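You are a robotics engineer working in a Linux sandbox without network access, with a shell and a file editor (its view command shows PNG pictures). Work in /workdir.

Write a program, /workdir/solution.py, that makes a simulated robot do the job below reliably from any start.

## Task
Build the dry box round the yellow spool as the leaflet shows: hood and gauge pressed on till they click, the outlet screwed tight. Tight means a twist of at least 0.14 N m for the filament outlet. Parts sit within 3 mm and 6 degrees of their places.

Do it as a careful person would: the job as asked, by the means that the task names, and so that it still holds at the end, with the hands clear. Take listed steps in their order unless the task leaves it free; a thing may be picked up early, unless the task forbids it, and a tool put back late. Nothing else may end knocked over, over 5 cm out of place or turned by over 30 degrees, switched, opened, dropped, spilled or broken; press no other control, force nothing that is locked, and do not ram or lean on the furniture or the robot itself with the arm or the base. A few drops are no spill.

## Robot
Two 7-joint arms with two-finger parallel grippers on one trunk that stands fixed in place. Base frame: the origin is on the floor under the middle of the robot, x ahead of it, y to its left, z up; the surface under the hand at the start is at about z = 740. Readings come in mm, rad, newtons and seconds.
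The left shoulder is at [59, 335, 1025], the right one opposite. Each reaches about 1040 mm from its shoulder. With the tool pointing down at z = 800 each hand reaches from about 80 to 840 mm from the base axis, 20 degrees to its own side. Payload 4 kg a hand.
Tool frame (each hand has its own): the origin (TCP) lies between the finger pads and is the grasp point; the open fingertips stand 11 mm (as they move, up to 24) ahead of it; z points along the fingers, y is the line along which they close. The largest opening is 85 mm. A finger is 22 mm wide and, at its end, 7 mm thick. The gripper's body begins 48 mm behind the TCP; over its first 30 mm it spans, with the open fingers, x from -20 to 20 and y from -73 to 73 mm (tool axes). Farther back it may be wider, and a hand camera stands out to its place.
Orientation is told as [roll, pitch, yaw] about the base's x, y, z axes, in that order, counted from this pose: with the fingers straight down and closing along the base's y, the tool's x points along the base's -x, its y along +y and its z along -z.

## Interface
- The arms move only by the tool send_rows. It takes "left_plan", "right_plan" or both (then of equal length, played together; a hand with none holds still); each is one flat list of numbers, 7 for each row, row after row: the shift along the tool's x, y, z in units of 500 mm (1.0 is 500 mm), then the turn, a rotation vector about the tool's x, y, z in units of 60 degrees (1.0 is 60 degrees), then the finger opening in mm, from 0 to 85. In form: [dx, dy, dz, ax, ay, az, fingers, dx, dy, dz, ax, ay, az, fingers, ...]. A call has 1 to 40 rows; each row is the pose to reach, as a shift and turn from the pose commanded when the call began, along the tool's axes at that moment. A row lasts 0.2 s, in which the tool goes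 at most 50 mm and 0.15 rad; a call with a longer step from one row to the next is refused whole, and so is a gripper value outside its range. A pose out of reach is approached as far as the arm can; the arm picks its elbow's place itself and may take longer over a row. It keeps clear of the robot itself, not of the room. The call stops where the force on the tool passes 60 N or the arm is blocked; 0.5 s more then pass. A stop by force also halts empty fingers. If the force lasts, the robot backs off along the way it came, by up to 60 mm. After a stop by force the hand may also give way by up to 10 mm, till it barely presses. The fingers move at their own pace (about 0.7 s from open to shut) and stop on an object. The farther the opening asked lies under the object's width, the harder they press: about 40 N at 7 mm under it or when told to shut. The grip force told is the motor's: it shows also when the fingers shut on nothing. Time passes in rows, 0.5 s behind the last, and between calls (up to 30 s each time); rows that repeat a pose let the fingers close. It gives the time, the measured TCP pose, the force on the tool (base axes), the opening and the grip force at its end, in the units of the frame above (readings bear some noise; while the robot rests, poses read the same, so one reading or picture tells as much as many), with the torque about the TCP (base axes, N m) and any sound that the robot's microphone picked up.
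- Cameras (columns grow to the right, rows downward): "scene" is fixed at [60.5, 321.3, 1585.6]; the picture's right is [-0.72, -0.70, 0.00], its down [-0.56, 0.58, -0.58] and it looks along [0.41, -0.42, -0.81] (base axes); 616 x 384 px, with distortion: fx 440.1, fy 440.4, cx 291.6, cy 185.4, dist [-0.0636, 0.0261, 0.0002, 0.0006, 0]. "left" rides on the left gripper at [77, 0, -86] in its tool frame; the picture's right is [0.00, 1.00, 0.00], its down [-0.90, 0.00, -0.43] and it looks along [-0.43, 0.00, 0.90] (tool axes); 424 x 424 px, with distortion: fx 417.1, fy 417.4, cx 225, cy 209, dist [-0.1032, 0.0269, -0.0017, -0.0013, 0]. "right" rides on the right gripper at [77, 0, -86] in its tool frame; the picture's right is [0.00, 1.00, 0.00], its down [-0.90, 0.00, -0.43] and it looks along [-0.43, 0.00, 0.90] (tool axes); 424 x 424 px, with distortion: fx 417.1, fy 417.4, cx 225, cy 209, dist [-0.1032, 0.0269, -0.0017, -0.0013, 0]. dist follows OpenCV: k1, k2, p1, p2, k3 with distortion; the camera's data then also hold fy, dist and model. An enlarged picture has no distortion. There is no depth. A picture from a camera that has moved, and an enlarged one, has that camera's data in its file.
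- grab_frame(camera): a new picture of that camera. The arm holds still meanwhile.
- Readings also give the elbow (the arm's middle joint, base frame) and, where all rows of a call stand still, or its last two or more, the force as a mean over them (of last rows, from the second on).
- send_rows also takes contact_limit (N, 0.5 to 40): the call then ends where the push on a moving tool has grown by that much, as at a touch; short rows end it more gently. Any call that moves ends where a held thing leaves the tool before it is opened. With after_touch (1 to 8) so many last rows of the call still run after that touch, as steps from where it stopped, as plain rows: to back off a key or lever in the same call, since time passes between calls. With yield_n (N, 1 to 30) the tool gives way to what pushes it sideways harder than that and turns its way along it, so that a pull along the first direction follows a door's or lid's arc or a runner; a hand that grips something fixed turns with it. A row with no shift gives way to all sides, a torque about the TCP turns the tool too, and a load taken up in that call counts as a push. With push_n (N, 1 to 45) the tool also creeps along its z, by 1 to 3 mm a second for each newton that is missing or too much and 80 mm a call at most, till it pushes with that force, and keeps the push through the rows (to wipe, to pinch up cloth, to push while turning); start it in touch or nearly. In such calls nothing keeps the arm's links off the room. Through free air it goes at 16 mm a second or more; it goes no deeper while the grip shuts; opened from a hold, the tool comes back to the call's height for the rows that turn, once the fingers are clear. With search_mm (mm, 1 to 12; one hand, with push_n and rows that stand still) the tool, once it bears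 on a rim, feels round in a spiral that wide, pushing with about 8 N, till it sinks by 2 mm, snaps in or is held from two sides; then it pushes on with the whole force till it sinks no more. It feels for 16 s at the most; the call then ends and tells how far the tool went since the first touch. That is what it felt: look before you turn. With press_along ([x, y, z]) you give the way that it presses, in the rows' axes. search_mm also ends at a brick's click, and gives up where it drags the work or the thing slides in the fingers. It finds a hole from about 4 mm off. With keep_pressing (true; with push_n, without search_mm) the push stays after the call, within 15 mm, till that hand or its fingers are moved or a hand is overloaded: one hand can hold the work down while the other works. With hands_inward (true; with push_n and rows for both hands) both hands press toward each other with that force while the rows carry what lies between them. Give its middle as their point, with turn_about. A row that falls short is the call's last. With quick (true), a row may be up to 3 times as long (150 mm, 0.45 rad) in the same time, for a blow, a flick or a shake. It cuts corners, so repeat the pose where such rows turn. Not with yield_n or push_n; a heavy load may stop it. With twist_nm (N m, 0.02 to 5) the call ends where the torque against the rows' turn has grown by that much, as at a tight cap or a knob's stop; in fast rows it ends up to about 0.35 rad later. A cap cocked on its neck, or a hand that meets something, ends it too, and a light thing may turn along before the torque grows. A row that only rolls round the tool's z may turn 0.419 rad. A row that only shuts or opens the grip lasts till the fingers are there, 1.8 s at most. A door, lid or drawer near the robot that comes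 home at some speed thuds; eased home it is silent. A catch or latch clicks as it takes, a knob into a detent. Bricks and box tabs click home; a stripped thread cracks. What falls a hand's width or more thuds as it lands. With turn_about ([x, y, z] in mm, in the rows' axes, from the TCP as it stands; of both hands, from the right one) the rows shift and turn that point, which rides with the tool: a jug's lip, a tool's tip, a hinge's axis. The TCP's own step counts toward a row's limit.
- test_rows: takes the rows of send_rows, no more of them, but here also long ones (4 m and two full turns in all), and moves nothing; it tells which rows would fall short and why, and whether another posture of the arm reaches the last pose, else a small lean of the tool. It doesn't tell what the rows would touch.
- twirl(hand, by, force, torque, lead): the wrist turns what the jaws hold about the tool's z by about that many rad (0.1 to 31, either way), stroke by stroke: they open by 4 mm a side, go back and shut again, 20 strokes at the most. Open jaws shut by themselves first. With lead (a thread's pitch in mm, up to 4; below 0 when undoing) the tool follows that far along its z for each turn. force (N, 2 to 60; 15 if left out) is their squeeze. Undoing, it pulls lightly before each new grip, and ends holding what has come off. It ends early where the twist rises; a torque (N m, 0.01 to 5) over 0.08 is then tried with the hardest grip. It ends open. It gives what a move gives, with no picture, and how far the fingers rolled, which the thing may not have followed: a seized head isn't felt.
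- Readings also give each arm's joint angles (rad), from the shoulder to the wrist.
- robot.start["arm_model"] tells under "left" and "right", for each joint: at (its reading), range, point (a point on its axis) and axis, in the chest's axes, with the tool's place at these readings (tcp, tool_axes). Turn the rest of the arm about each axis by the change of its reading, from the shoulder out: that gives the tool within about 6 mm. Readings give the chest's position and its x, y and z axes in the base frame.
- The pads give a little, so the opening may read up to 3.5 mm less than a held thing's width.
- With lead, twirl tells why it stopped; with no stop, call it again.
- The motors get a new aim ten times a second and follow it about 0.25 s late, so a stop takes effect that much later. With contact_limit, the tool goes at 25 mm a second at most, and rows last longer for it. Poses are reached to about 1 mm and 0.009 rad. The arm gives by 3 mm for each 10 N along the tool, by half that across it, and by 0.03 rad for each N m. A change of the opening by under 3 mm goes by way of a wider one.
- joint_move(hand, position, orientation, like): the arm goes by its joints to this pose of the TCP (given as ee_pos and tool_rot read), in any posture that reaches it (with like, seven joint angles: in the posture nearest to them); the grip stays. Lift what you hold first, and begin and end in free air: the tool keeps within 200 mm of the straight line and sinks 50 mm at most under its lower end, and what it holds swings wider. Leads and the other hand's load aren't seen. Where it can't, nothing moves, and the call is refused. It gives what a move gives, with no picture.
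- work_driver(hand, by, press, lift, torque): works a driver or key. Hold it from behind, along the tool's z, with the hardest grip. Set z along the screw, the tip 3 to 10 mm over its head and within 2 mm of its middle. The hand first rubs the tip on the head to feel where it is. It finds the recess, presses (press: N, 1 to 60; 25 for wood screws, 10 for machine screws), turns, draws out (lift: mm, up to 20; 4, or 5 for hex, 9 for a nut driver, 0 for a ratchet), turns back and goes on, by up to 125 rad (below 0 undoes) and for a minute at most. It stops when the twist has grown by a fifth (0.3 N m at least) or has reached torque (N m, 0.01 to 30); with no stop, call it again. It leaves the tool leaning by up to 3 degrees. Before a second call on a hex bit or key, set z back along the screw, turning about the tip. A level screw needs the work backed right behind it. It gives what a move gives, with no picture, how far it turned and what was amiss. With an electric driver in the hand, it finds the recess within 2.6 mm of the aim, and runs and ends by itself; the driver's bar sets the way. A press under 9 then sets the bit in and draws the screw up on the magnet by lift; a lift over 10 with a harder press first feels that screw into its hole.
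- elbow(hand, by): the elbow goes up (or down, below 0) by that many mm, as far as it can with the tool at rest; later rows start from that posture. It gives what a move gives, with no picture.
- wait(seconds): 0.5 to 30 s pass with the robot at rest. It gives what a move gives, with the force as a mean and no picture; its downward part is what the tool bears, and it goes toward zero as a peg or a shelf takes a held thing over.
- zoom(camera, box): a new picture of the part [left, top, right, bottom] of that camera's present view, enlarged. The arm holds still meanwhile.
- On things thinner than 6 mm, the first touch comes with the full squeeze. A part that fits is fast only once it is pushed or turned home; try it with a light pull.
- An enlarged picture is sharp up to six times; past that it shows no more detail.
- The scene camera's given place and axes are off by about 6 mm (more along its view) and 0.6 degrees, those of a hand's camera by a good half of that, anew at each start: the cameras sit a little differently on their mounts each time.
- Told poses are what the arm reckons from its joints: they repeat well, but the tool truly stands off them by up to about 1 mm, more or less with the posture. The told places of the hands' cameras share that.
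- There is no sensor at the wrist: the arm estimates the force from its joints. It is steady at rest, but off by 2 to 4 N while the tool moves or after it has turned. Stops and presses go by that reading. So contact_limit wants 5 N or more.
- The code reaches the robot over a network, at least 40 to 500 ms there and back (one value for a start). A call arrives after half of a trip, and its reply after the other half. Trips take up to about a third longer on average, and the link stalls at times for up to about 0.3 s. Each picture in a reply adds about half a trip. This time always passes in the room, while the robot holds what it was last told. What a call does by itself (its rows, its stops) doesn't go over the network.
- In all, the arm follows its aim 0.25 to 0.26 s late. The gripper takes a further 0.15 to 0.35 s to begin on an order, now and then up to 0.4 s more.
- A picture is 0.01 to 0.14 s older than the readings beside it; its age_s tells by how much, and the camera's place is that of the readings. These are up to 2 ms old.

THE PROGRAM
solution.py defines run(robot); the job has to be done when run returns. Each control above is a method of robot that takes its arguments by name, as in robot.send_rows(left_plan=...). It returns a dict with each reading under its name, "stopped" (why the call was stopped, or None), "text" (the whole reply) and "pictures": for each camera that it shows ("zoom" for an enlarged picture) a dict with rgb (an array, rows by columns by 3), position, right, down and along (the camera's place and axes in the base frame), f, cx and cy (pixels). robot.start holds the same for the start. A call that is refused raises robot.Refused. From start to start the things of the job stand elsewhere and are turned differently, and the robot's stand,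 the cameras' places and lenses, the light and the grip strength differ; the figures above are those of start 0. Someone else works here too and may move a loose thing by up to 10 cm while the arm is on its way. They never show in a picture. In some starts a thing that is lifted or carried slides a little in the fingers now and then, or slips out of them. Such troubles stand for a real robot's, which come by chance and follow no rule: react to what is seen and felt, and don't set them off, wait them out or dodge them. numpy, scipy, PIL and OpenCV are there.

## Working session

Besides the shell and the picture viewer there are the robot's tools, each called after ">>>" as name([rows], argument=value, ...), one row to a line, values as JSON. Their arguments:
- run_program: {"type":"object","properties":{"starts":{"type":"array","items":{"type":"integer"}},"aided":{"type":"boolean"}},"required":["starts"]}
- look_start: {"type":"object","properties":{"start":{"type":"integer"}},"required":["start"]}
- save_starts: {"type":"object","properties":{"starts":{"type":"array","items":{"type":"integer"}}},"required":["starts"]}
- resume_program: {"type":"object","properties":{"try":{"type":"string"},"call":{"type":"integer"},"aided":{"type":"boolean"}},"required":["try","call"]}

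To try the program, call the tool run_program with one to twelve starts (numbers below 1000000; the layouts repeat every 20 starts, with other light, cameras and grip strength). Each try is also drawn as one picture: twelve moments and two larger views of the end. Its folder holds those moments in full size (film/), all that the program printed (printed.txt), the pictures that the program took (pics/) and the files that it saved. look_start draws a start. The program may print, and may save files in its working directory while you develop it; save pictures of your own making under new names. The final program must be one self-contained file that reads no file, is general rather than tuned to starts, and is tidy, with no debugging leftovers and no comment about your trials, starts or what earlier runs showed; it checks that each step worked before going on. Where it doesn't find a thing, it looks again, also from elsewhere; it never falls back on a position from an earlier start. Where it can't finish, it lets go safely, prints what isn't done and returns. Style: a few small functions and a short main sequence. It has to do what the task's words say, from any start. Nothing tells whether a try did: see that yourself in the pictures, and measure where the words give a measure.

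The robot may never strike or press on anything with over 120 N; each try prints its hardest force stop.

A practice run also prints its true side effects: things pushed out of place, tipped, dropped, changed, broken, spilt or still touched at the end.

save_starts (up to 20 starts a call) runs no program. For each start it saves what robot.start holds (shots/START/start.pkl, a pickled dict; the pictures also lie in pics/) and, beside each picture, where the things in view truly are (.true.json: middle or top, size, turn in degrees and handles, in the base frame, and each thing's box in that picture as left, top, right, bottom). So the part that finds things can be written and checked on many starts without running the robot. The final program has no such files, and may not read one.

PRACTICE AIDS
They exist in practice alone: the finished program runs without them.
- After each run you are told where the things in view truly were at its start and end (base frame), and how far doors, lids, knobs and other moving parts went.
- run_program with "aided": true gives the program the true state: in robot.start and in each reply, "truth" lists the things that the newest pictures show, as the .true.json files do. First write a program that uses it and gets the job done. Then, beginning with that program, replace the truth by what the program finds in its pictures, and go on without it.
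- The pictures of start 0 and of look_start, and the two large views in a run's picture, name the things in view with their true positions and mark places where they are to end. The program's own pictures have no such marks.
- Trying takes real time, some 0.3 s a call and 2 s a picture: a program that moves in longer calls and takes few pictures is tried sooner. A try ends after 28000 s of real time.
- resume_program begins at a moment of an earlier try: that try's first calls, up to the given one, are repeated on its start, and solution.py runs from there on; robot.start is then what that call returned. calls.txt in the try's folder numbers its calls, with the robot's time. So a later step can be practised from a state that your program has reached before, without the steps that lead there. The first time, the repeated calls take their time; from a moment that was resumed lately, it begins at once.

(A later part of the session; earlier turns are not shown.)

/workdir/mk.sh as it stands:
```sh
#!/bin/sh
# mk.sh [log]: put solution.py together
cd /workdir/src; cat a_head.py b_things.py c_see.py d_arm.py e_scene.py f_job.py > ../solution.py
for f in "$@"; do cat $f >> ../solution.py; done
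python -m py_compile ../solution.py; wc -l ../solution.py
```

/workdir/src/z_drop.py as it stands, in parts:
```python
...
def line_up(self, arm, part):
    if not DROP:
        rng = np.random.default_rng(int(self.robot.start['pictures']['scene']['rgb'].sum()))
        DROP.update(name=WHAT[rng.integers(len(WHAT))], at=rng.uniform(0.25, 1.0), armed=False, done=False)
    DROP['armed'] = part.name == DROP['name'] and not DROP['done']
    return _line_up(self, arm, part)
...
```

```bash
cd /workdir; for r in 60 61 62 64 65 66 70 72; do echo "$r: $(grep -h 'DROP\|dry box hood' runs/046_start$r/printed.txt | tr '\n' '|') $(grep -h 'PICK hood' runs/046_start$r/log.txt | cut -c13-50) $(grep -h 'track base' runs/046_start$r/log.txt | tail -1 | cut -c36-66)"; done; grep -h 'track base' runs/034_start1/log.txt runs/036_start4/log.txt | cut -c1-70 | sed -n '1p;$p'; sed -n '/^18[3-6] /p' runs/034_start1/joints.txt
```

```text
60: DROP hood 0.79 [ 458.8  -77.8 1129.2] call 180|dry box hood [486.0, -162.0, 840.0] 177.0 0| PICK hood right [ 414. -289.  942.] tw  [401 -62 760] yaw 28 tilt 0 ER
61: DROP hood 0.84 [ 427.8  -44.6 1128.9] call 175|dry box hood [631.0, -80.0, 778.0] 86.0 90| PICK hood right [ 549. -143.  943.] tw  [433  -3 760] yaw 82 tilt 0 ER
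62: DROP hood 0.67 [ 516.6  -80.4 1128.4] call 175|dry box hood [653.0, -474.0, 781.0] 74.0 89| PICK hood right [ 513. -249.  943.] tw  [518 -29 760] yaw 89 tilt 0 ER
64: DROP hood 0.37 [ 565.5 -139.7 1003.9] call 192|dry box hood [555.0, -166.0, 840.0] -108.0 0| PICK hood right [ 541. -297.  942.] tw  [549  27 760] yaw 164 tilt 0 E
65: DROP hood 0.6 [ 611.3 -123.6 1129.3] call 189|dry box hood [628.0, -296.0, 778.0] 178.0 90| PICK hood right [ 639. -316.  942.] tw  [588 -30 760] yaw 81 tilt 0 ER
66: DROP hood 0.86 [ 471.8   43.3 1128.1] call 178|dry box hood [409.0, 14.0, 840.0] -73.0 0| PICK hood right [ 365. -142.  943.] tw  [505  12 760] yaw 109 tilt 0 E
70: DROP hood 0.94 [ 500.3  -64.8 1128.3] call 174|dry box hood [622.0, -66.0, 829.0] 1.0 97| PICK hood right [ 538. -281.  942.] tw  [459 -66 760] yaw 2 tilt 0 ERR
72: DROP hood 0.84 [ 594.1  -33.9 1127.4] call 173|dry box hood [595.0, -120.0, 840.0] 174.0 0| PICK hood right [ 581. -232.  943.] tw  [571  -3 760] yaw 174 tilt 0 E
  72  112.0    track base True 0.69 [433  -2 760] yaw 82 tilt 0 ERR [-
 159  233.9    track base True 0.35 [551  27 760] yaw 165 tilt 0 ERR [
183 send_ r [ 550 -144  942] [-0.0, 0.0, 1.63] q [0.56, 0.6, 0.34, 1.39, -0.2, 1.18, -1.72] w 16.0 F [1.6, -3.0, -1.1]
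184 send_ r [ 550 -143  959] [-0.0, 0.0, 1.63] q [0.56, 0.58, 0.34, 1.36, -0.19, 1.23, -1.72] w 16.0 F [1.3, -1.2, -3.1]
186 send_ r [ 524 -108 1078] [-0.01, 0.0, 1.59] q [0.64, 0.5, 0.36, 1.12, -0.17, 1.55, -1.87] w 0.0 F [1.9, 0.1, -2.3]
```

```bash
cd /workdir; ./mk.sh z_log.py
```

```text
1302 ../solution.py
```

>>> run_program(starts=[74,75,76,77,78,79,80,81,82,83,84,85], aided=true)

```text
start 74: the program ran to its end; ended at 657 s after 318 calls; force stops 0; side effects: none; picture: runs/047_start74/film.png
truly, at the start (base frame, mm): dry box base middle [488.0, 109.0, 760.0], turned 26.0 degrees; spool roller middle [332.0, 149.0, 753.0], turned -92.0 degrees; spool roller middle [330.0, 306.0, 753.0], turned -55.0 degrees; desiccant pod middle [357.0, -187.0, 749.0], turned -103.0 degrees; small filament spool middle [469.0, 266.0, 817.0], turned 1.0 degrees; dry box hood middle [498.0, -174.0, 840.0], turned 2.0 degrees; humidity gauge middle [559.0, -16.0, 749.0], turned 48.0 degrees; filament outlet middle [438.0, -290.0, 754.0], turned -118.0 degrees; outlet stand middle [325.0, 20.0, 747.0], turned -90.0 degrees; spool chock middle [469.0, 266.0, 753.0], turned 1.0 degrees; dry box leaflet middle [828.0, -55.0, 873.0], turned -89.0 degrees; red plug middle [325.0, -374.0, 746.0], turned 90.0 degrees; red motor lead middle [449.0, -400.0, 743.0]
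truly, at the end (base frame, mm): dry box base middle [488.0, 109.0, 760.0], turned 26.0 degrees; spool roller middle [450.0, 90.0, 774.0], turned -154.0 degrees; spool roller middle [526.0, 127.0, 774.0], turned 26.0 degrees; desiccant pod middle [488.0, 108.0, 759.0], turned 1.0 degrees; small filament spool middle [488.0, 108.0, 842.0], turned 26.0 degrees; dry box hood middle [488.0, 109.0, 850.0], turned -154.0 degrees; humidity gauge middle [532.0, 131.0, 931.0], turned 56.0 degrees; filament outlet middle [439.0, 85.0, 936.0], turned -161.0 degrees; green plug middle [361.0, -570.0, 746.0], turned 0.0 degrees; green plug middle [309.0, -570.0, 746.0], turned 0.0 degrees; red plug middle [325.0, -426.0, 746.0], turned 90.0 degrees; stepper driver unit middle [460.0, -665.0, 757.0], turned -90.0 degrees; red motor lead middle [449.0, -400.0, 743.0]; red plug middle [325.0, -374.0, 746.0], turned 90.0 degrees; green motor lead middle [335.0, -694.0, 743.0]; motor test rig middle [560.0, -665.0, 776.0], turned -90.0 degrees
Trouble with the pod: stopped in row 1 (left hand): the held thing left the tool
Trouble with the roller: stopped in row 8 (right hand): the held thing left the tool
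The dry box is built.
real 955 pics 81

start 75: the program ran to its end; ended at 600 s after 281 calls; force stops 0; side effects: none; picture: runs/047_start75/film.png
truly, at the start (base frame, mm): dry box base middle [537.0, 40.0, 760.0], turned 112.0 degrees; spool roller middle [356.0, 100.0, 753.0], turned -58.0 degrees; spool roller middle [399.0, 280.0, 753.0], turned -102.0 degrees; desiccant pod middle [504.0, -132.0, 749.0], turned -75.0 degrees; small filament spool middle [518.0, 247.0, 817.0], turned -49.0 degrees; dry box hood middle [619.0, -237.0, 840.0], turned 18.0 degrees; humidity gauge middle [354.0, -202.0, 749.0], turned 137.0 degrees; filament outlet middle [574.0, -97.0, 754.0], turned 65.0 degrees; spool chock middle [518.0, 247.0, 753.0], turned -49.0 degrees; outlet stand middle [375.0, -30.0, 747.0], turned -90.0 degrees; red motor lead middle [499.0, -450.0, 743.0]; red plug middle [375.0, -424.0, 746.0], turned 90.0 degrees; red plug middle [375.0, -476.0, 746.0], turned 90.0 degrees; dry box leaflet middle [847.0, 81.0, 873.0], turned -91.0 degrees
truly, at the end (base frame, mm): dry box base middle [537.0, 40.0, 760.0], turned 112.0 degrees; spool roller middle [554.0, 1.0, 774.0], turned -68.0 degrees; spool roller middle [522.0, 79.0, 774.0], turned 112.0 degrees; small filament spool middle [538.0, 40.0, 842.0], turned -68.0 degrees; dry box hood middle [537.0, 40.0, 850.0], turned 112.0 degrees; humidity gauge middle [556.0, -7.0, 931.0], turned 143.0 degrees; filament outlet middle [517.0, 90.0, 936.0], turned 124.0 degrees; red plug middle [375.0, -476.0, 746.0], turned 90.0 degrees; red plug middle [375.0, -424.0, 746.0], turned 90.0 degrees; green plug middle [359.0, -619.0, 746.0], turned 0.0 degrees; green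 plug middle [411.0, -619.0, 746.0], turned 0.0 degrees; red motor lead middle [499.0, -450.0, 743.0]; stepper driver unit middle [510.0, -715.0, 757.0], turned -90.0 degrees; green motor lead middle [385.0, -744.0, 743.0]
The dry box is built.
real 878 pics 69

start 76: the program ran to its end; ended at 581 s after 282 calls; force stops 0; side effects: none; picture: runs/047_start76/film.png
truly, at the start (base frame, mm): dry box base middle [419.0, 11.0, 760.0], turned 94.0 degrees; spool roller middle [308.0, 104.0, 753.0], turned -61.0 degrees; spool roller middle [375.0, 175.0, 753.0], turned -92.0 degrees; desiccant pod middle [275.0, -4.0, 749.0], turned -97.0 degrees; small filament spool middle [544.0, 128.0, 817.0], turned -53.0 degrees; dry box hood middle [425.0, -327.0, 840.0], turned -87.0 degrees; humidity gauge middle [367.0, -157.0, 749.0], turned -109.0 degrees; filament outlet middle [239.0, -166.0, 754.0], turned 44.0 degrees; spool chock middle [544.0, 128.0, 753.0], turned -53.0 degrees; outlet stand middle [275.0, -80.0, 747.0], turned -90.0 degrees; dry box leaflet middle [771.0, -2.0, 873.0], turned -92.0 degrees
truly, at the end (base frame, mm): dry box base middle [420.0, 10.0, 760.0], turned 93.0 degrees; spool roller middle [424.0, -32.0, 774.0], turned -87.0 degrees; spool roller middle [418.0, 52.0, 774.0], turned -87.0 degrees; small filament spool middle [421.0, 10.0, 842.0], turned -87.0 degrees; dry box hood middle [420.0, 10.0, 850.0], turned -87.0 degrees; filament outlet middle [423.0, -44.0, 936.0], turned 155.0 degrees; red motor lead middle [399.0, -500.0, 743.0]; red plug middle [275.0, -526.0, 746.0], turned 90.0 degrees; red plug middle [275.0, -474.0, 746.0], turned 90.0 degrees; green plug middle [311.0, -670.0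, 746.0], turned 0.0 degrees; green plug middle [259.0, -670.0, 746.0], turned 0.0 degrees; stepper driver unit middle [410.0, -765.0, 757.0], turned -90.0 degrees; motor test rig middle [510.0, -765.0, 776.0], turned -90.0 degrees
The dry box is built.
real 835 pics 69

start 77: the program ran to its end; ended at 708 s after 338 calls; force stops 0; side effects: none; picture: runs/047_start77/film.png
truly, at the start (base frame, mm): dry box base middle [666.0, -148.0, 760.0], turned -92.0 degrees; spool roller middle [388.0, 95.0, 753.0], turned -97.0 degrees; spool roller middle [355.0, 168.0, 753.0], turned -108.0 degrees; desiccant pod middle [367.0, -282.0, 749.0], turned -23.0 degrees; small filament spool middle [520.0, 187.0, 817.0], turned -5.0 degrees; dry box hood middle [522.0, -278.0, 840.0], turned -74.0 degrees; humidity gauge middle [544.0, -98.0, 749.0], turned -167.0 degrees; filament outlet middle [580.0, 37.0, 754.0], turned -153.0 degrees; spool chock middle [520.0, 187.0, 753.0], turned -5.0 degrees; outlet stand middle [375.0, -80.0, 747.0], turned -90.0 degrees; red motor lead middle [499.0, -500.0, 743.0]
truly, at the end (base frame, mm): spool roller middle [664.0, -191.0, 774.0], turned 88.0 degrees; spool roller middle [668.0, -106.0, 774.0], turned 88.0 degrees; small filament spool middle [666.0, -149.0, 841.0], turned -92.0 degrees; dry box hood middle [666.0, -149.0, 850.0], turned -92.0 degrees; filament outlet middle [664.0, -202.0, 936.0], turned -151.0 degrees; red plug middle [375.0, -526.0, 746.0], turned 90.0 degrees; red plug middle [375.0, -474.0, 746.0], turned 90.0 degrees; red motor lead middle [499.0, -500.0, 743.0]; green plug middle [359.0, -670.0, 746.0], turned 0.0 degrees; green plug middle [411.0, -670.0, 746.0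], turned 0.0 degrees; stepper driver unit middle [510.0, -765.0, 757.0], turned -90.0 degrees
Trouble with the pod: the fingers missed it
Trouble with the roller: stopped in row 15 (right hand): the held thing left the tool
The dry box is built.
real 1008 pics 85

start 78: the program ran to its end; ended at 721 s after 319 calls; force stops 0; side effects: none; picture: runs/047_start78/film.png
truly, at the start (base frame, mm): dry box base middle [469.0, 27.0, 760.0], turned 112.0 degrees; spool roller middle [341.0, 119.0, 753.0], turned -91.0 degrees; spool roller middle [346.0, 216.0, 753.0], turned -104.0 degrees; desiccant pod middle [303.0, 51.0, 749.0], turned 126.0 degrees; small filament spool middle [538.0, 198.0, 817.0], turned -31.0 degrees; dry box hood middle [382.0, -320.0, 840.0], turned -75.0 degrees; humidity gauge middle [353.0, -173.0, 749.0], turned 137.0 degrees; filament outlet middle [581.0, -30.0, 754.0], turned -165.0 degrees; dry box leaflet middle [750.0, -48.0, 873.0], turned -92.0 degrees; spool chock middle [538.0, 198.0, 753.0], turned -31.0 degrees; outlet stand middle [325.0, -80.0, 747.0], turned -90.0 degrees; red motor lead middle [449.0, -500.0, 743.0]
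truly, at the end (base frame, mm): dry box base middle [470.0, 26.0, 760.0], turned 112.0 degrees; spool roller middle [455.0, 66.0, 774.0], turned -68.0 degrees; small filament spool middle [470.0, 26.0, 841.0], turned -68.0 degrees; dry box hood middle [470.0, 26.0, 850.0], turned -68.0 degrees; humidity gauge middle [451.0, 73.0, 931.0], turned 156.0 degrees; filament outlet middle [489.0, -24.0, 936.0], turned -121.0 degrees; red plug middle [325.0, -526.0, 746.0], turned 90.0 degrees; red plug middle [325.0, -474.0, 746.0], turned 90.0 degrees; red motor lead middle [449.0, -500.0, 743.0]; green plug middle [361.0, -669.0, 746.0], turned 0.0 degrees; green plug middle [309.0, -669.0, 746.0], turned 0.0 degrees; stepper driver unit middle [460.0, -765.0, 757.0], turned -90.0 degrees
Trouble with the gauge: the fingers missed it
The dry box is built.
real 987 pics 79

start 79: the program ran to its end; ended at 610 s after 285 calls; force stops 0; side effects: none; picture: runs/047_start79/film.png
truly, at the start (base frame, mm): dry box base middle [560.0, -30.0, 760.0], turned -77.0 degrees; spool roller middle [269.0, 106.0, 753.0], turned -86.0 degrees; spool roller middle [287.0, 222.0, 753.0], turned -86.0 degrees; desiccant pod middle [267.0, -231.0, 749.0], turned -83.0 degrees; small filament spool middle [425.0, 141.0, 817.0], turned -31.0 degrees; dry box hood middle [398.0, -23.0, 840.0], turned -54.0 degrees; humidity gauge middle [398.0, -263.0, 749.0], turned -87.0 degrees; filament outlet middle [475.0, -193.0, 754.0], turned 14.0 degrees; spool chock middle [425.0, 141.0, 753.0], turned -31.0 degrees; dry box leaflet middle [741.0, 3.0, 873.0], turned -88.0 degrees; outlet stand middle [275.0, -80.0, 747.0], turned -90.0 degrees; red motor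 lead middle [399.0, -500.0, 743.0]
truly, at the end (base frame, mm): dry box base middle [560.0, -30.0, 760.0], turned -77.0 degrees; small filament spool middle [561.0, -30.0, 842.0], turned -77.0 degrees; dry box hood middle [560.0, -30.0, 850.0], turned -77.0 degrees; filament outlet middle [573.0, -83.0, 936.0], turned 64.0 degrees; red motor lead middle [399.0, -500.0, 743.0]; red plug middle [275.0, -526.0, 746.0], turned 90.0 degrees; red plug middle [275.0, -474.0, 746.0], turned 90.0 degrees; green plug middle [311.0, -669.0, 746.0], turned 0.0 degrees; green plug middle [259.0, -669.0, 746.0], turned 0.0 degrees; stepper driver unit middle [410.0, -765.0, 757.0], turned -90.0 degrees; motor test rig middle [510.0, -765.0, 776.0], turned -90.0 degrees
The dry box is built.
real 855 pics 72

start 80: the program ran to its end; ended at 622 s after 301 calls; force stops 0; side effects: none; picture: runs/047_start80/film.png
truly, at the start (base frame, mm): dry box base middle [402.0, -61.0, 760.0], turned 29.0 degrees; spool roller middle [298.0, 64.0, 753.0], turned -63.0 degrees; spool roller middle [368.0, 143.0, 753.0], turned -86.0 degrees; desiccant pod middle [259.0, -204.0, 749.0], turned -137.0 degrees; small filament spool middle [482.0, 127.0, 817.0], turned -59.0 degrees; dry box hood middle [415.0, -293.0, 840.0], turned 109.0 degrees; humidity gauge middle [302.0, -309.0, 749.0], turned 146.0 degrees; filament outlet middle [272.0, -139.0, 754.0], turned -17.0 degrees; spool chock middle [482.0, 127.0, 753.0], turned -59.0 degrees; dry box leaflet middle [733.0, 0.0, 873.0], turned -86.0 degrees; outlet stand middle [275.0, -80.0, 747.0], turned -90.0 degrees; red motor lead middle [399.0, -500.0, 743.0]
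truly, at the end (base frame, mm): dry box base middle [402.0, -62.0, 760.0], turned 29.0 degrees; spool roller middle [439.0, -41.0, 774.0], turned -151.0 degrees; spool roller middle [364.0, -81.0, 774.0], turned -151.0 degrees; desiccant pod middle [402.0, -62.0, 759.0], turned -89.0 degrees; small filament spool middle [401.0, -61.0, 841.0], turned -151.0 degrees; dry box hood middle [402.0, -62.0, 850.0], turned -151.0 degrees; humidity gauge middle [445.0, -38.0, 931.0], turned -179.0 degrees; filament outlet middle [354.0, -87.0, 936.0], turned 25.0 degrees; red motor lead middle [399.0, -500.0, 743.0]; red plug middle [275.0, -526.0, 746.0], turned 90.0 degrees; red plug middle [275.0, -474.0, 746.0], turned 90.0 degrees; green plug middle [311.0, -669.0, 746.0], turned 0.0 degrees; green plug middle [259.0, -669.0, 746.0], turned 0.0 degrees; stepper driver unit middle [410.0, -765.0, 757.0], turned -90.0 degrees; motor test rig middle [510.0, -765.0, 776.0], turned -90.0 degrees
Trouble with the roller: stopped in row 8 (right hand): the held thing left the tool
The dry box is built.
real 877 pics 76

start 81: the program ran to its end; ended at 1017 s after 381 calls; force stops 0; side effects: none; picture: runs/047_start81/film.png
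truly, at the start (base frame, mm): dry box base middle [433.0, -3.0, 760.0], turned -98.0 degrees; spool roller middle [349.0, 153.0, 753.0], turned -79.0 degrees; spool roller middle [352.0, 285.0, 753.0], turned -95.0 degrees; desiccant pod middle [432.0, -282.0, 749.0], turned -86.0 degrees; small filament spool middle [590.0, 191.0, 817.0], turned -13.0 degrees; dry box hood middle [550.0, -147.0, 840.0], turned 93.0 degrees; humidity gauge middle [345.0, -260.0, 749.0], turned -96.0 degrees; filament outlet middle [335.0, 48.0, 754.0], turned 71.0 degrees; spool chock middle [590.0, 191.0, 753.0], turned -13.0 degrees; dry box leaflet middle [813.0, -95.0, 873.0], turned -93.0 degrees; outlet stand middle [325.0, -30.0, 747.0], turned -90.0 degrees; red motor lead middle [449.0, -450.0, 743.0]
truly, at the end (base frame, mm): dry box base middle [433.0, -2.0, 760.0], turned -98.0 degrees; spool roller middle [427.0, -44.0, 774.0], turned 82.0 degrees; desiccant pod middle [433.0, -2.0, 759.0], turned -51.0 degrees; small filament spool middle [433.0, -2.0, 842.0], turned -98.0 degrees; dry box hood middle [433.0, -2.0, 850.0], turned 82.0 degrees; humidity gauge middle [426.0, -52.0, 931.0], turned -71.0 degrees; filament outlet middle [441.0, 51.0, 936.0], turned -168.0 degrees; red plug middle [325.0, -476.0, 746.0], turned 90.0 degrees; green plug middle [361.0, -620.0, 746.0], turned 0.0 degrees; red plug middle [325.0, -424.0, 746.0], turned 90.0 degrees; red motor lead middle [449.0, -450.0, 743.0]; green plug middle [309.0, -620.0, 746.0], turned 0.0 degrees; stepper driver unit middle [460.0, -715.0, 757.0], turned -90.0 degrees; green motor lead middle [335.0, -744.0, 743.0]; motor test rig middle [560.0, -715.0, 776.0], turned -90.0 degrees
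Trouble with the roller: stopped in row 12 (right hand): the held thing left the tool
Trouble with the roller: no hand can take it
The dry box is built.
real 1380 pics 77

start 82: the program ran to its end; ended at 765 s after 355 calls; force stops 0; side effects: none; picture: runs/047_start82/film.png
truly, at the start (base frame, mm): dry box base middle [519.0, -28.0, 760.0], turned -93.0 degrees; spool roller middle [365.0, 57.0, 753.0], turned -106.0 degrees; spool roller middle [524.0, 233.0, 753.0], turned -63.0 degrees; desiccant pod middle [669.0, -34.0, 749.0], turned -88.0 degrees; small filament spool middle [595.0, 139.0, 817.0], turned -18.0 degrees; dry box hood middle [514.0, -245.0, 840.0], turned -100.0 degrees; humidity gauge middle [410.0, -263.0, 749.0], turned -172.0 degrees; filament outlet middle [433.0, -17.0, 754.0], turned -174.0 degrees; spool chock middle [595.0, 139.0, 753.0], turned -18.0 degrees; outlet stand middle [375.0, -80.0, 747.0], turned -90.0 degrees; red plug middle [375.0, -474.0, 746.0], turned 90.0 degrees; red motor lead middle [499.0, -500.0, 743.0]; red plug middle [375.0, -526.0, 746.0], turned 90.0 degrees
truly, at the end (base frame, mm): dry box base middle [519.0, -28.0, 760.0], turned -93.0 degrees; spool roller middle [517.0, -71.0, 774.0], turned -93.0 degrees; spool roller middle [521.0, 14.0, 774.0], turned 87.0 degrees; small filament spool middle [520.0, -28.0, 842.0], turned -93.0 degrees; dry box hood middle [519.0, -28.0, 850.0], turned -93.0 degrees; humidity gauge middle [522.0, 22.0, 931.0], turned -146.0 degrees; filament outlet middle [517.0, -82.0, 936.0], turned 159.0 degrees; red plug middle [375.0, -526.0, 746.0], turned 90.0 degrees; red plug middle [375.0, -474.0, 746.0], turned 90.0 degrees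; red motor lead middle [499.0, -500.0, 743.0]; green plug middle [359.0, -669.0, 746.0], turned 0.0 degrees; green plug middle [411.0, -669.0, 746.0], turned 0.0 degrees; stepper driver unit middle [510.0, -765.0, 757.0], turned -90.0 degrees
Trouble with the roller: stopped in row 23 (left hand): the held thing left the tool
Trouble with the hood: stopped in row 16 (right hand): the held thing left the tool
The dry box is built.
real 1023 pics 86

start 83: the program ran to its end; ended at 716 s after 330 calls; force stops 0; side effects: none; picture: runs/047_start83/film.png
truly, at the start (base frame, mm): dry box base middle [605.0, -83.0, 760.0], turned -78.0 degrees; spool roller middle [357.0, 205.0, 753.0], turned -128.0 degrees; spool roller middle [454.0, 196.0, 753.0], turned -100.0 degrees; desiccant pod middle [501.0, 112.0, 749.0], turned 90.0 degrees; small filament spool middle [554.0, 290.0, 817.0], turned -6.0 degrees; dry box hood middle [484.0, -151.0, 840.0], turned 87.0 degrees; humidity gauge middle [363.0, -163.0, 749.0], turned -130.0 degrees; filament outlet middle [439.0, 316.0, 754.0], turned -119.0 degrees; spool chock middle [554.0, 290.0, 753.0], turned -6.0 degrees; outlet stand middle [375.0, 20.0, 747.0], turned -90.0 degrees; red motor lead middle [499.0, -400.0, 743.0]; red plug middle [375.0, -374.0, 746.0], turned 90.0 degrees; dry box leaflet middle [828.0, -30.0, 873.0], turned -101.0 degrees; red plug middle [375.0, -426.0, 746.0], turned 90.0 degrees
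truly, at the end (base frame, mm): dry box base middle [605.0, -83.0, 760.0], turned -79.0 degrees; spool roller middle [597.0, -41.0, 774.0], turned -79.0 degrees; spool roller middle [614.0, -124.0, 774.0], turned -79.0 degrees; desiccant pod middle [605.0, -82.0, 759.0], turned -164.0 degrees; small filament spool middle [605.0, -83.0, 841.0], turned -79.0 degrees; dry box hood middle [605.0, -83.0, 850.0], turned 101.0 degrees; humidity gauge middle [615.0, -132.0, 931.0], turned -134.0 degrees; filament outlet middle [595.0, -30.0, 936.0], turned -119.0 degrees; green plug middle [359.0, -569.0, 746.0], turned 0.0 degrees; green plug middle [411.0, -569.0, 746.0], turned 0.0 degrees; red plug middle [375.0, -426.0, 746.0], turned 90.0 degrees; red plug middle [375.0, -374.0, 746.0], turned 90.0 degrees; stepper driver unit middle [510.0, -665.0, 757.0], turned -90.0 degrees; red motor lead middle [499.0, -400.0, 743.0]; green motor lead middle [385.0, -694.0, 743.0]; motor test rig middle [610.0, -665.0, 776.0], turned -90.0 degrees
Trouble with the pod: stopped in row 14 (right hand): the held thing left the tool
Trouble with the pod: stopped in row 4 (right hand): the held thing left the tool
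Trouble with the pod: no hand can take it
The dry box is built.
real 997 pics 89

start 84: the program ran to its end; ended at 677 s after 297 calls; force stops 0; side effects: none; picture: runs/047_start84/film.png
truly, at the start (base frame, mm): dry box base middle [551.0, 27.0, 760.0], turned 165.0 degrees; spool roller middle [342.0, 73.0, 753.0], turned -122.0 degrees; spool roller middle [320.0, 165.0, 753.0], turned -93.0 degrees; desiccant pod middle [377.0, -250.0, 749.0], turned 117.0 degrees; small filament spool middle [486.0, 197.0, 817.0], turned -11.0 degrees; dry box hood middle [539.0, -293.0, 840.0], turned -48.0 degrees; humidity gauge middle [308.0, -108.0, 749.0], turned 142.0 degrees; filament outlet middle [421.0, -102.0, 754.0], turned -47.0 degrees; spool chock middle [486.0, 197.0, 753.0], turned -11.0 degrees; outlet stand middle [325.0, -30.0, 747.0], turned -90.0 degrees; dry box leaflet middle [808.0, -9.0, 873.0], turned -94.0 degrees
truly, at the end (base frame, mm): dry box base middle [552.0, 27.0, 760.0], turned 165.0 degrees; spool roller middle [511.0, 38.0, 774.0], turned 165.0 degrees; desiccant pod middle [552.0, 28.0, 759.0], turned 83.0 degrees; small filament spool middle [552.0, 26.0, 842.0], turned -15.0 degrees; dry box hood middle [552.0, 27.0, 850.0], turned 165.0 degrees; humidity gauge middle [600.0, 14.0, 931.0], turned -165.0 degrees; filament outlet middle [500.0, 41.0, 936.0], turned 50.0 degrees; red plug middle [325.0, -476.0, 746.0], turned 90.0 degrees; green plug middle [361.0, -620.0, 746.0], turned 0.0 degrees; red motor lead middle [449.0, -450.0, 743.0]; red plug middle [325.0, -424.0, 746.0], turned 90.0 degrees; green plug middle [309.0, -620.0, 746.0], turned 0.0 degrees; stepper driver unit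 middle [460.0, -715.0, 757.0], turned -90.0 degrees; green motor lead middle [335.0, -744.0, 743.0]; motor test rig middle [560.0, -715.0, 776.0], turned -90.0 degrees
The dry box is built.
real 941 pics 80

start 85: the program ran to its end; ended at 527 s after 250 calls; force stops 0; side effects: none; picture: runs/047_start85/film.png
truly, at the start (base frame, mm): dry box base middle [588.0, -30.0, 760.0], turned 81.0 degrees; spool roller middle [355.0, 73.0, 753.0], turned -125.0 degrees; spool roller middle [469.0, 128.0, 753.0], turned -65.0 degrees; desiccant pod middle [451.0, 36.0, 749.0], turned -152.0 degrees; small filament spool middle [578.0, 247.0, 817.0], turned -30.0 degrees; dry box hood middle [640.0, -320.0, 840.0], turned 114.0 degrees; humidity gauge middle [362.0, -270.0, 749.0], turned 61.0 degrees; filament outlet middle [434.0, -300.0, 754.0], turned 166.0 degrees; spool chock middle [578.0, 247.0, 753.0], turned -30.0 degrees; red motor lead middle [449.0, -450.0, 743.0]; outlet stand middle [325.0, -30.0, 747.0], turned -90.0 degrees; red plug middle [325.0, -424.0, 746.0], turned 90.0 degrees; red plug middle [325.0, -476.0, 746.0], turned 90.0 degrees; dry box leaflet middle [800.0, 41.0, 873.0], turned -82.0 degrees
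truly, at the end (base frame, mm): dry box base middle [588.0, -30.0, 760.0], turned 81.0 degrees; spool roller middle [582.0, -72.0, 774.0], turned -99.0 degrees; spool roller middle [595.0, 12.0, 774.0], turned 81.0 degrees; desiccant pod middle [588.0, -29.0, 759.0], turned -119.0 degrees; small filament spool middle [588.0, -30.0, 842.0], turned -99.0 degrees; dry box hood middle [629.0, -308.0, 778.0], turned 179.0 degrees; humidity gauge middle [362.0, -270.0, 749.0], turned 61.0 degrees; filament outlet middle [434.0, -300.0, 754.0], turned 166.0 degrees; red plug middle [325.0, -476.0, 746.0], turned 90.0 degrees; green plug middle [361.0, -620.0, 746.0], turned 0.0 degrees; red plug middle [325.0, -424.0, 746.0], turned 90.0 degrees; red motor lead middle [449.0, -450.0, 743.0]; green plug middle [309.0, -620.0, 746.0], turned 0.0 degrees; stepper driver unit middle [460.0, -715.0, 757.0], turned -90.0 degrees; green motor lead middle [335.0, -744.0, 743.0]; motor test rig middle [560.0, -715.0, 776.0], turned -90.0 degrees
Trouble with the pod: the fingers missed it
Trouble with the hood: stopped in row 12 (right hand): the held thing left the tool
Trouble with the hood: stopped in row 10 (right hand): the held thing left the tool
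Not done: the hood is nowhere to be seen. Still to fit: hood, gauge, outlet
real 695 pics 83
```

```bash
cd /workdir; grep -v stand runs/047_start81/log.txt | sed -n '/PICK roller/,/PICK spool/p' | cut -c1-170 | head -60; echo; grep -v stand runs/047_start85/log.txt | sed -n '/PICK hood/,$p' | cut -c1-200
```

```text
  77  136.8 PICK roller right [349. 153. 772.] twist 5.45 lean 0.0 cost 0 True
  82  145.4    grip 0.76 [ -0.1  -0.  -32. ] lean [ 0. -0.] w 20.0  [ 0.2 -0.2  1.7] 0.3 truetilt 90
  83  149.9        send_rows ['stopped in row 12 (right hand): the held thing left the tool; the commanded pose is now the measured one'] [428.9, 67.6, 825.1]
  83  149.9 PRINT Trouble with the roller: stopped in row 12 (right hand): the held thing left the tool
  90  162.7    examine roller 0.92 [399 155 753] yaw 5 tilt 0 ERR [-0.6 -0.1  0. ] 0.2 truetilt 90
  90  162.7 SURVEY done
  90  162.7 PRINT Trouble with the roller: no hand can take it
  92  168.4    examine roller 0.94 [400 154 753] yaw 5 tilt 0 ERR [ 0.3 -0.5  0. ] 0.2 truetilt 90
  94  171.0    examine roller 0.98 [400 155 753] yaw 5 tilt 0 ERR [ 0.1 -0.5  0. ] 0.2 truetilt 90
  94  171.0 PICK roller right [400. 155. 772.] twist 5.41 lean 0.0 cost 0 True
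  99  179.6    grip 0.78 [  0.2  -0.  -31.8] lean [-0. -0.] w 20.0  [ 0.5 -0.4  0.6] -0.5 truetilt 90
 101  184.5    grip 0.80 [  0.1  -0.  -31.6] lean [-0. -0.] w 20.0  [ 0.4 -0.8  1.1] -0.1 truetilt 90
 102  184.5    track base True 0.60 [433  -3 760] yaw 82 tilt 0 ERR [ 0.3 -0.3 -0. ] -0.1 truetilt 0
 104  188.4    grip 0.82 [ -0.   -0.  -31.5] lean [ 0.  -0.1] w 20.0  [-0.4 -0.7  0.8] -0.1 truetilt 90
 113  204.5   LOWER roller True proud 0.6 F 10.25 lag [0.8 0.3 5. ] stretch 535
 118  211.2    track base True 0.63 [433  -3 760] yaw 82 tilt 0 ERR [ 0.3 -0.  -0. ] -0.0 truetilt 0
 119  211.2 SITS roller True 0.90 [ 0.8 -0.5  0. ] [439  39 774] yaw -8 tilt 0 ERR [0.1 0.5 0. ] -0.0 truetilt 90
 122  226.6    examine roller 0.98 [352 285 753] yaw 175 tilt 0 ERR [ 0.3 -0.2  0. ] -0.1 truetilt 90
 124  229.2    examine roller 0.99 [352 285 753] yaw 175 tilt 0 ERR [ 0.3 -0.  -0. ] -0.1 truetilt 90
 124  229.2 PICK roller left [352. 285. 772.] twist 3.2 lean 0.0 cost 20 True
 129  237.9    grip 0.77 [  0.1  -0.  -32.2] lean [0. 0.] w 20.0  [-0.7 -0.3  0.4] -0.4 truetilt 90
 131  247.8    grip 0.80 [  0.3  -0.  -32.3] lean [0. 0.] w 20.0  [-0.8  0.2  0.3] 0.1 truetilt 90
 132  247.8    track base True 0.56 [433  -3 760] yaw 82 tilt 0 ERR [-0.1  0.3  0. ] 0.0 truetilt 0
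 134  252.0    grip 0.81 [  0.4  -0.  -32.4] lean [0. 0.] w 20.0  [ 0.1 -0.1 -0.3] 0.1 truetilt 90
 143  268.2   LOWER roller True proud 0.1 F 2.62 lag [ 0.6 -0.5  4.7] stretch 531
 148  274.9    track base True 0.69 [433  -3 760] yaw 82 tilt 0 ERR [-0.1  0.2 -0. ] 0.1 truetilt 0
 149  274.9 SITS roller True 0.91 [0.6 0.1 0. ] [427 -44 774] yaw -8 tilt 0 ERR [-0.9 -0.3 -0. ] 0.1 truetilt 90
 151  283.8    examine spool 0.85 [590 192 817] yaw 167 tilt 0 ERR [ 0.   0.7 -0. ] -0.2 truetilt 90
 153  286.1    examine spool 0.87 [590 192 817] yaw 167 tilt 0 ERR [ 0.   0.5 -0. ] 0.2 truetilt 90
 153  286.1 PICK spool left [590. 192. 875.] twist 3.17 lean 0.0 cost 2 True

 199  387.1 PICK hood right [ 638. -316.  942.] twist 1.96 lean 0.0 cost 42 True
 204  395.2    grip 0.81 [  -3.6   -0.  -203. ] lean [-0. -0.] w 16.0  [-0.6 -0.1  0.2] -0.4 truetilt 0
 205  400.3        send_rows ['stopped in row 12 (right hand): the held thing left the tool; the commanded pose is now the measured one'] [621.1, -185.7, 975.2]
 205  400.3 PRINT Trouble with the hood: stopped in row 12 (right hand): the held thing left the tool
 211  407.9    examine hood 0.90 [ 626 -199  840] yaw 166 tilt 0 ERR [ 0.8  0.7 -0. ] 0.4 truetilt 0
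 213  410.4    examine hood 0.91 [ 625 -200  840] yaw 166 tilt 0 ERR [ 0.2  0.3 -0. ] 0.4 truetilt 0
 213  410.4 PICK hood right [ 621. -199.  942.] twist 2.67 lean 0.0 cost 41 True
 218  418.7    grip 0.84 [  -4.    -0.  -202.7] lean [0. 0.] w 16.0  [-0.2 -0.3  0.3] 0.3 truetilt 0
 219  423.5        send_rows ['stopped in row 10 (right hand): the held thing left the tool; the commanded pose is now the measured one'] [617.5, -173.2, 1093.7]
 219  423.5 PRINT Trouble with the hood: stopped in row 10 (right hand): the held thing left the tool
 225  431.6    examine hood 0.02 [ 615 -174  840] yaw 179 tilt 0 ERR [-13.5 133.8  62. ] 0.2 truetilt 90
 249  516.8 PRINT Not done: the hood is nowhere to be seen. Still to fit: hood, gauge, outlet
```

View /workdir/runs/047_start85/film.png

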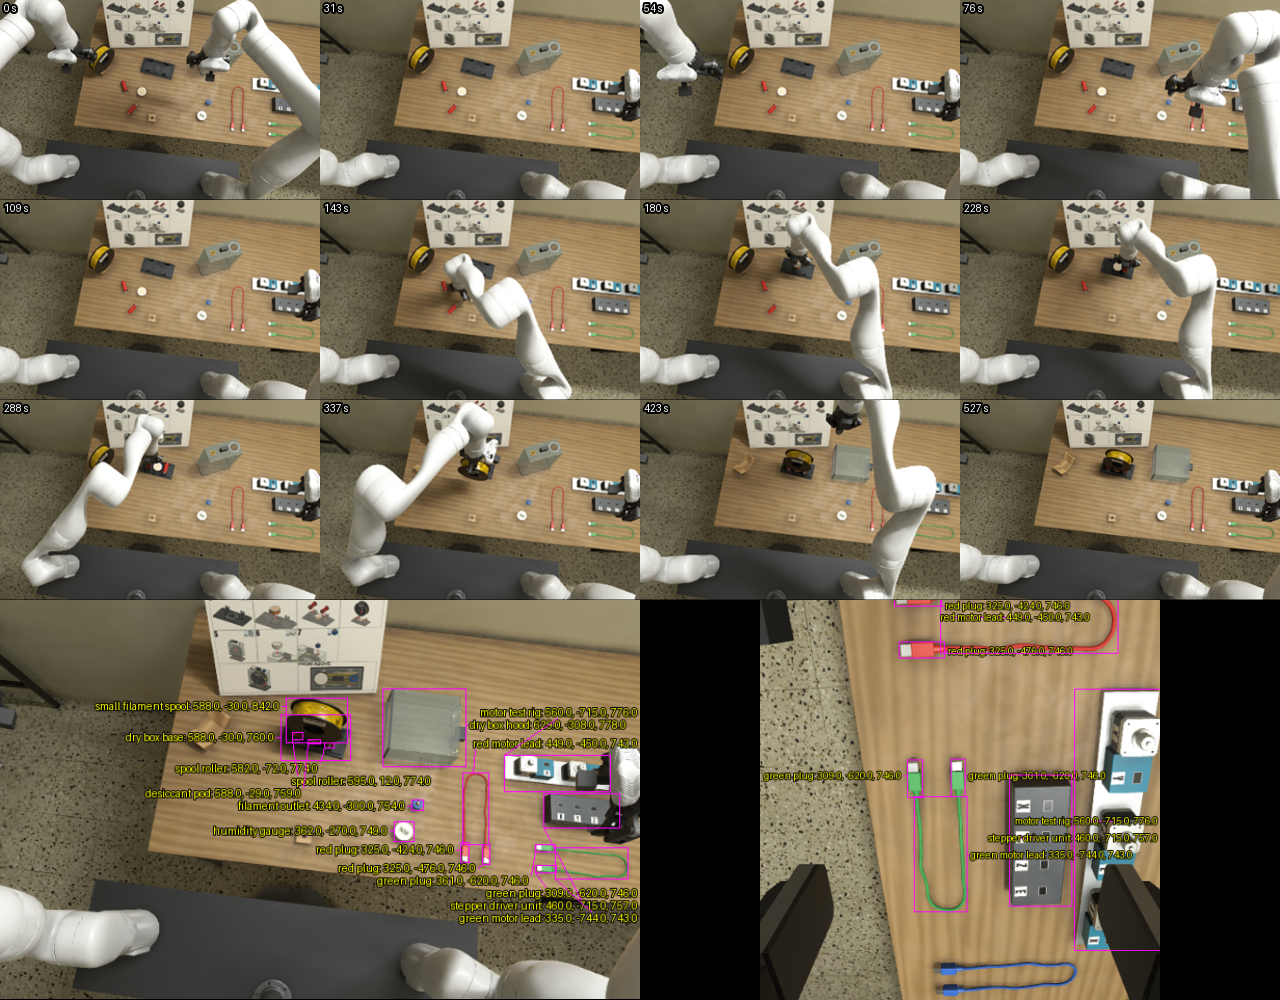

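```bash
cd /workdir; sed -i "s/^WHAT, STOP = .*/WHAT, STOP = ['spool'], True/; s/rng.uniform(0.25, 1.0)/rng.uniform(0.1, 1.0)/" src/z_drop.py; ./mk.sh z_log.py z_drop.py
```

```text
1339 ../solution.py
```

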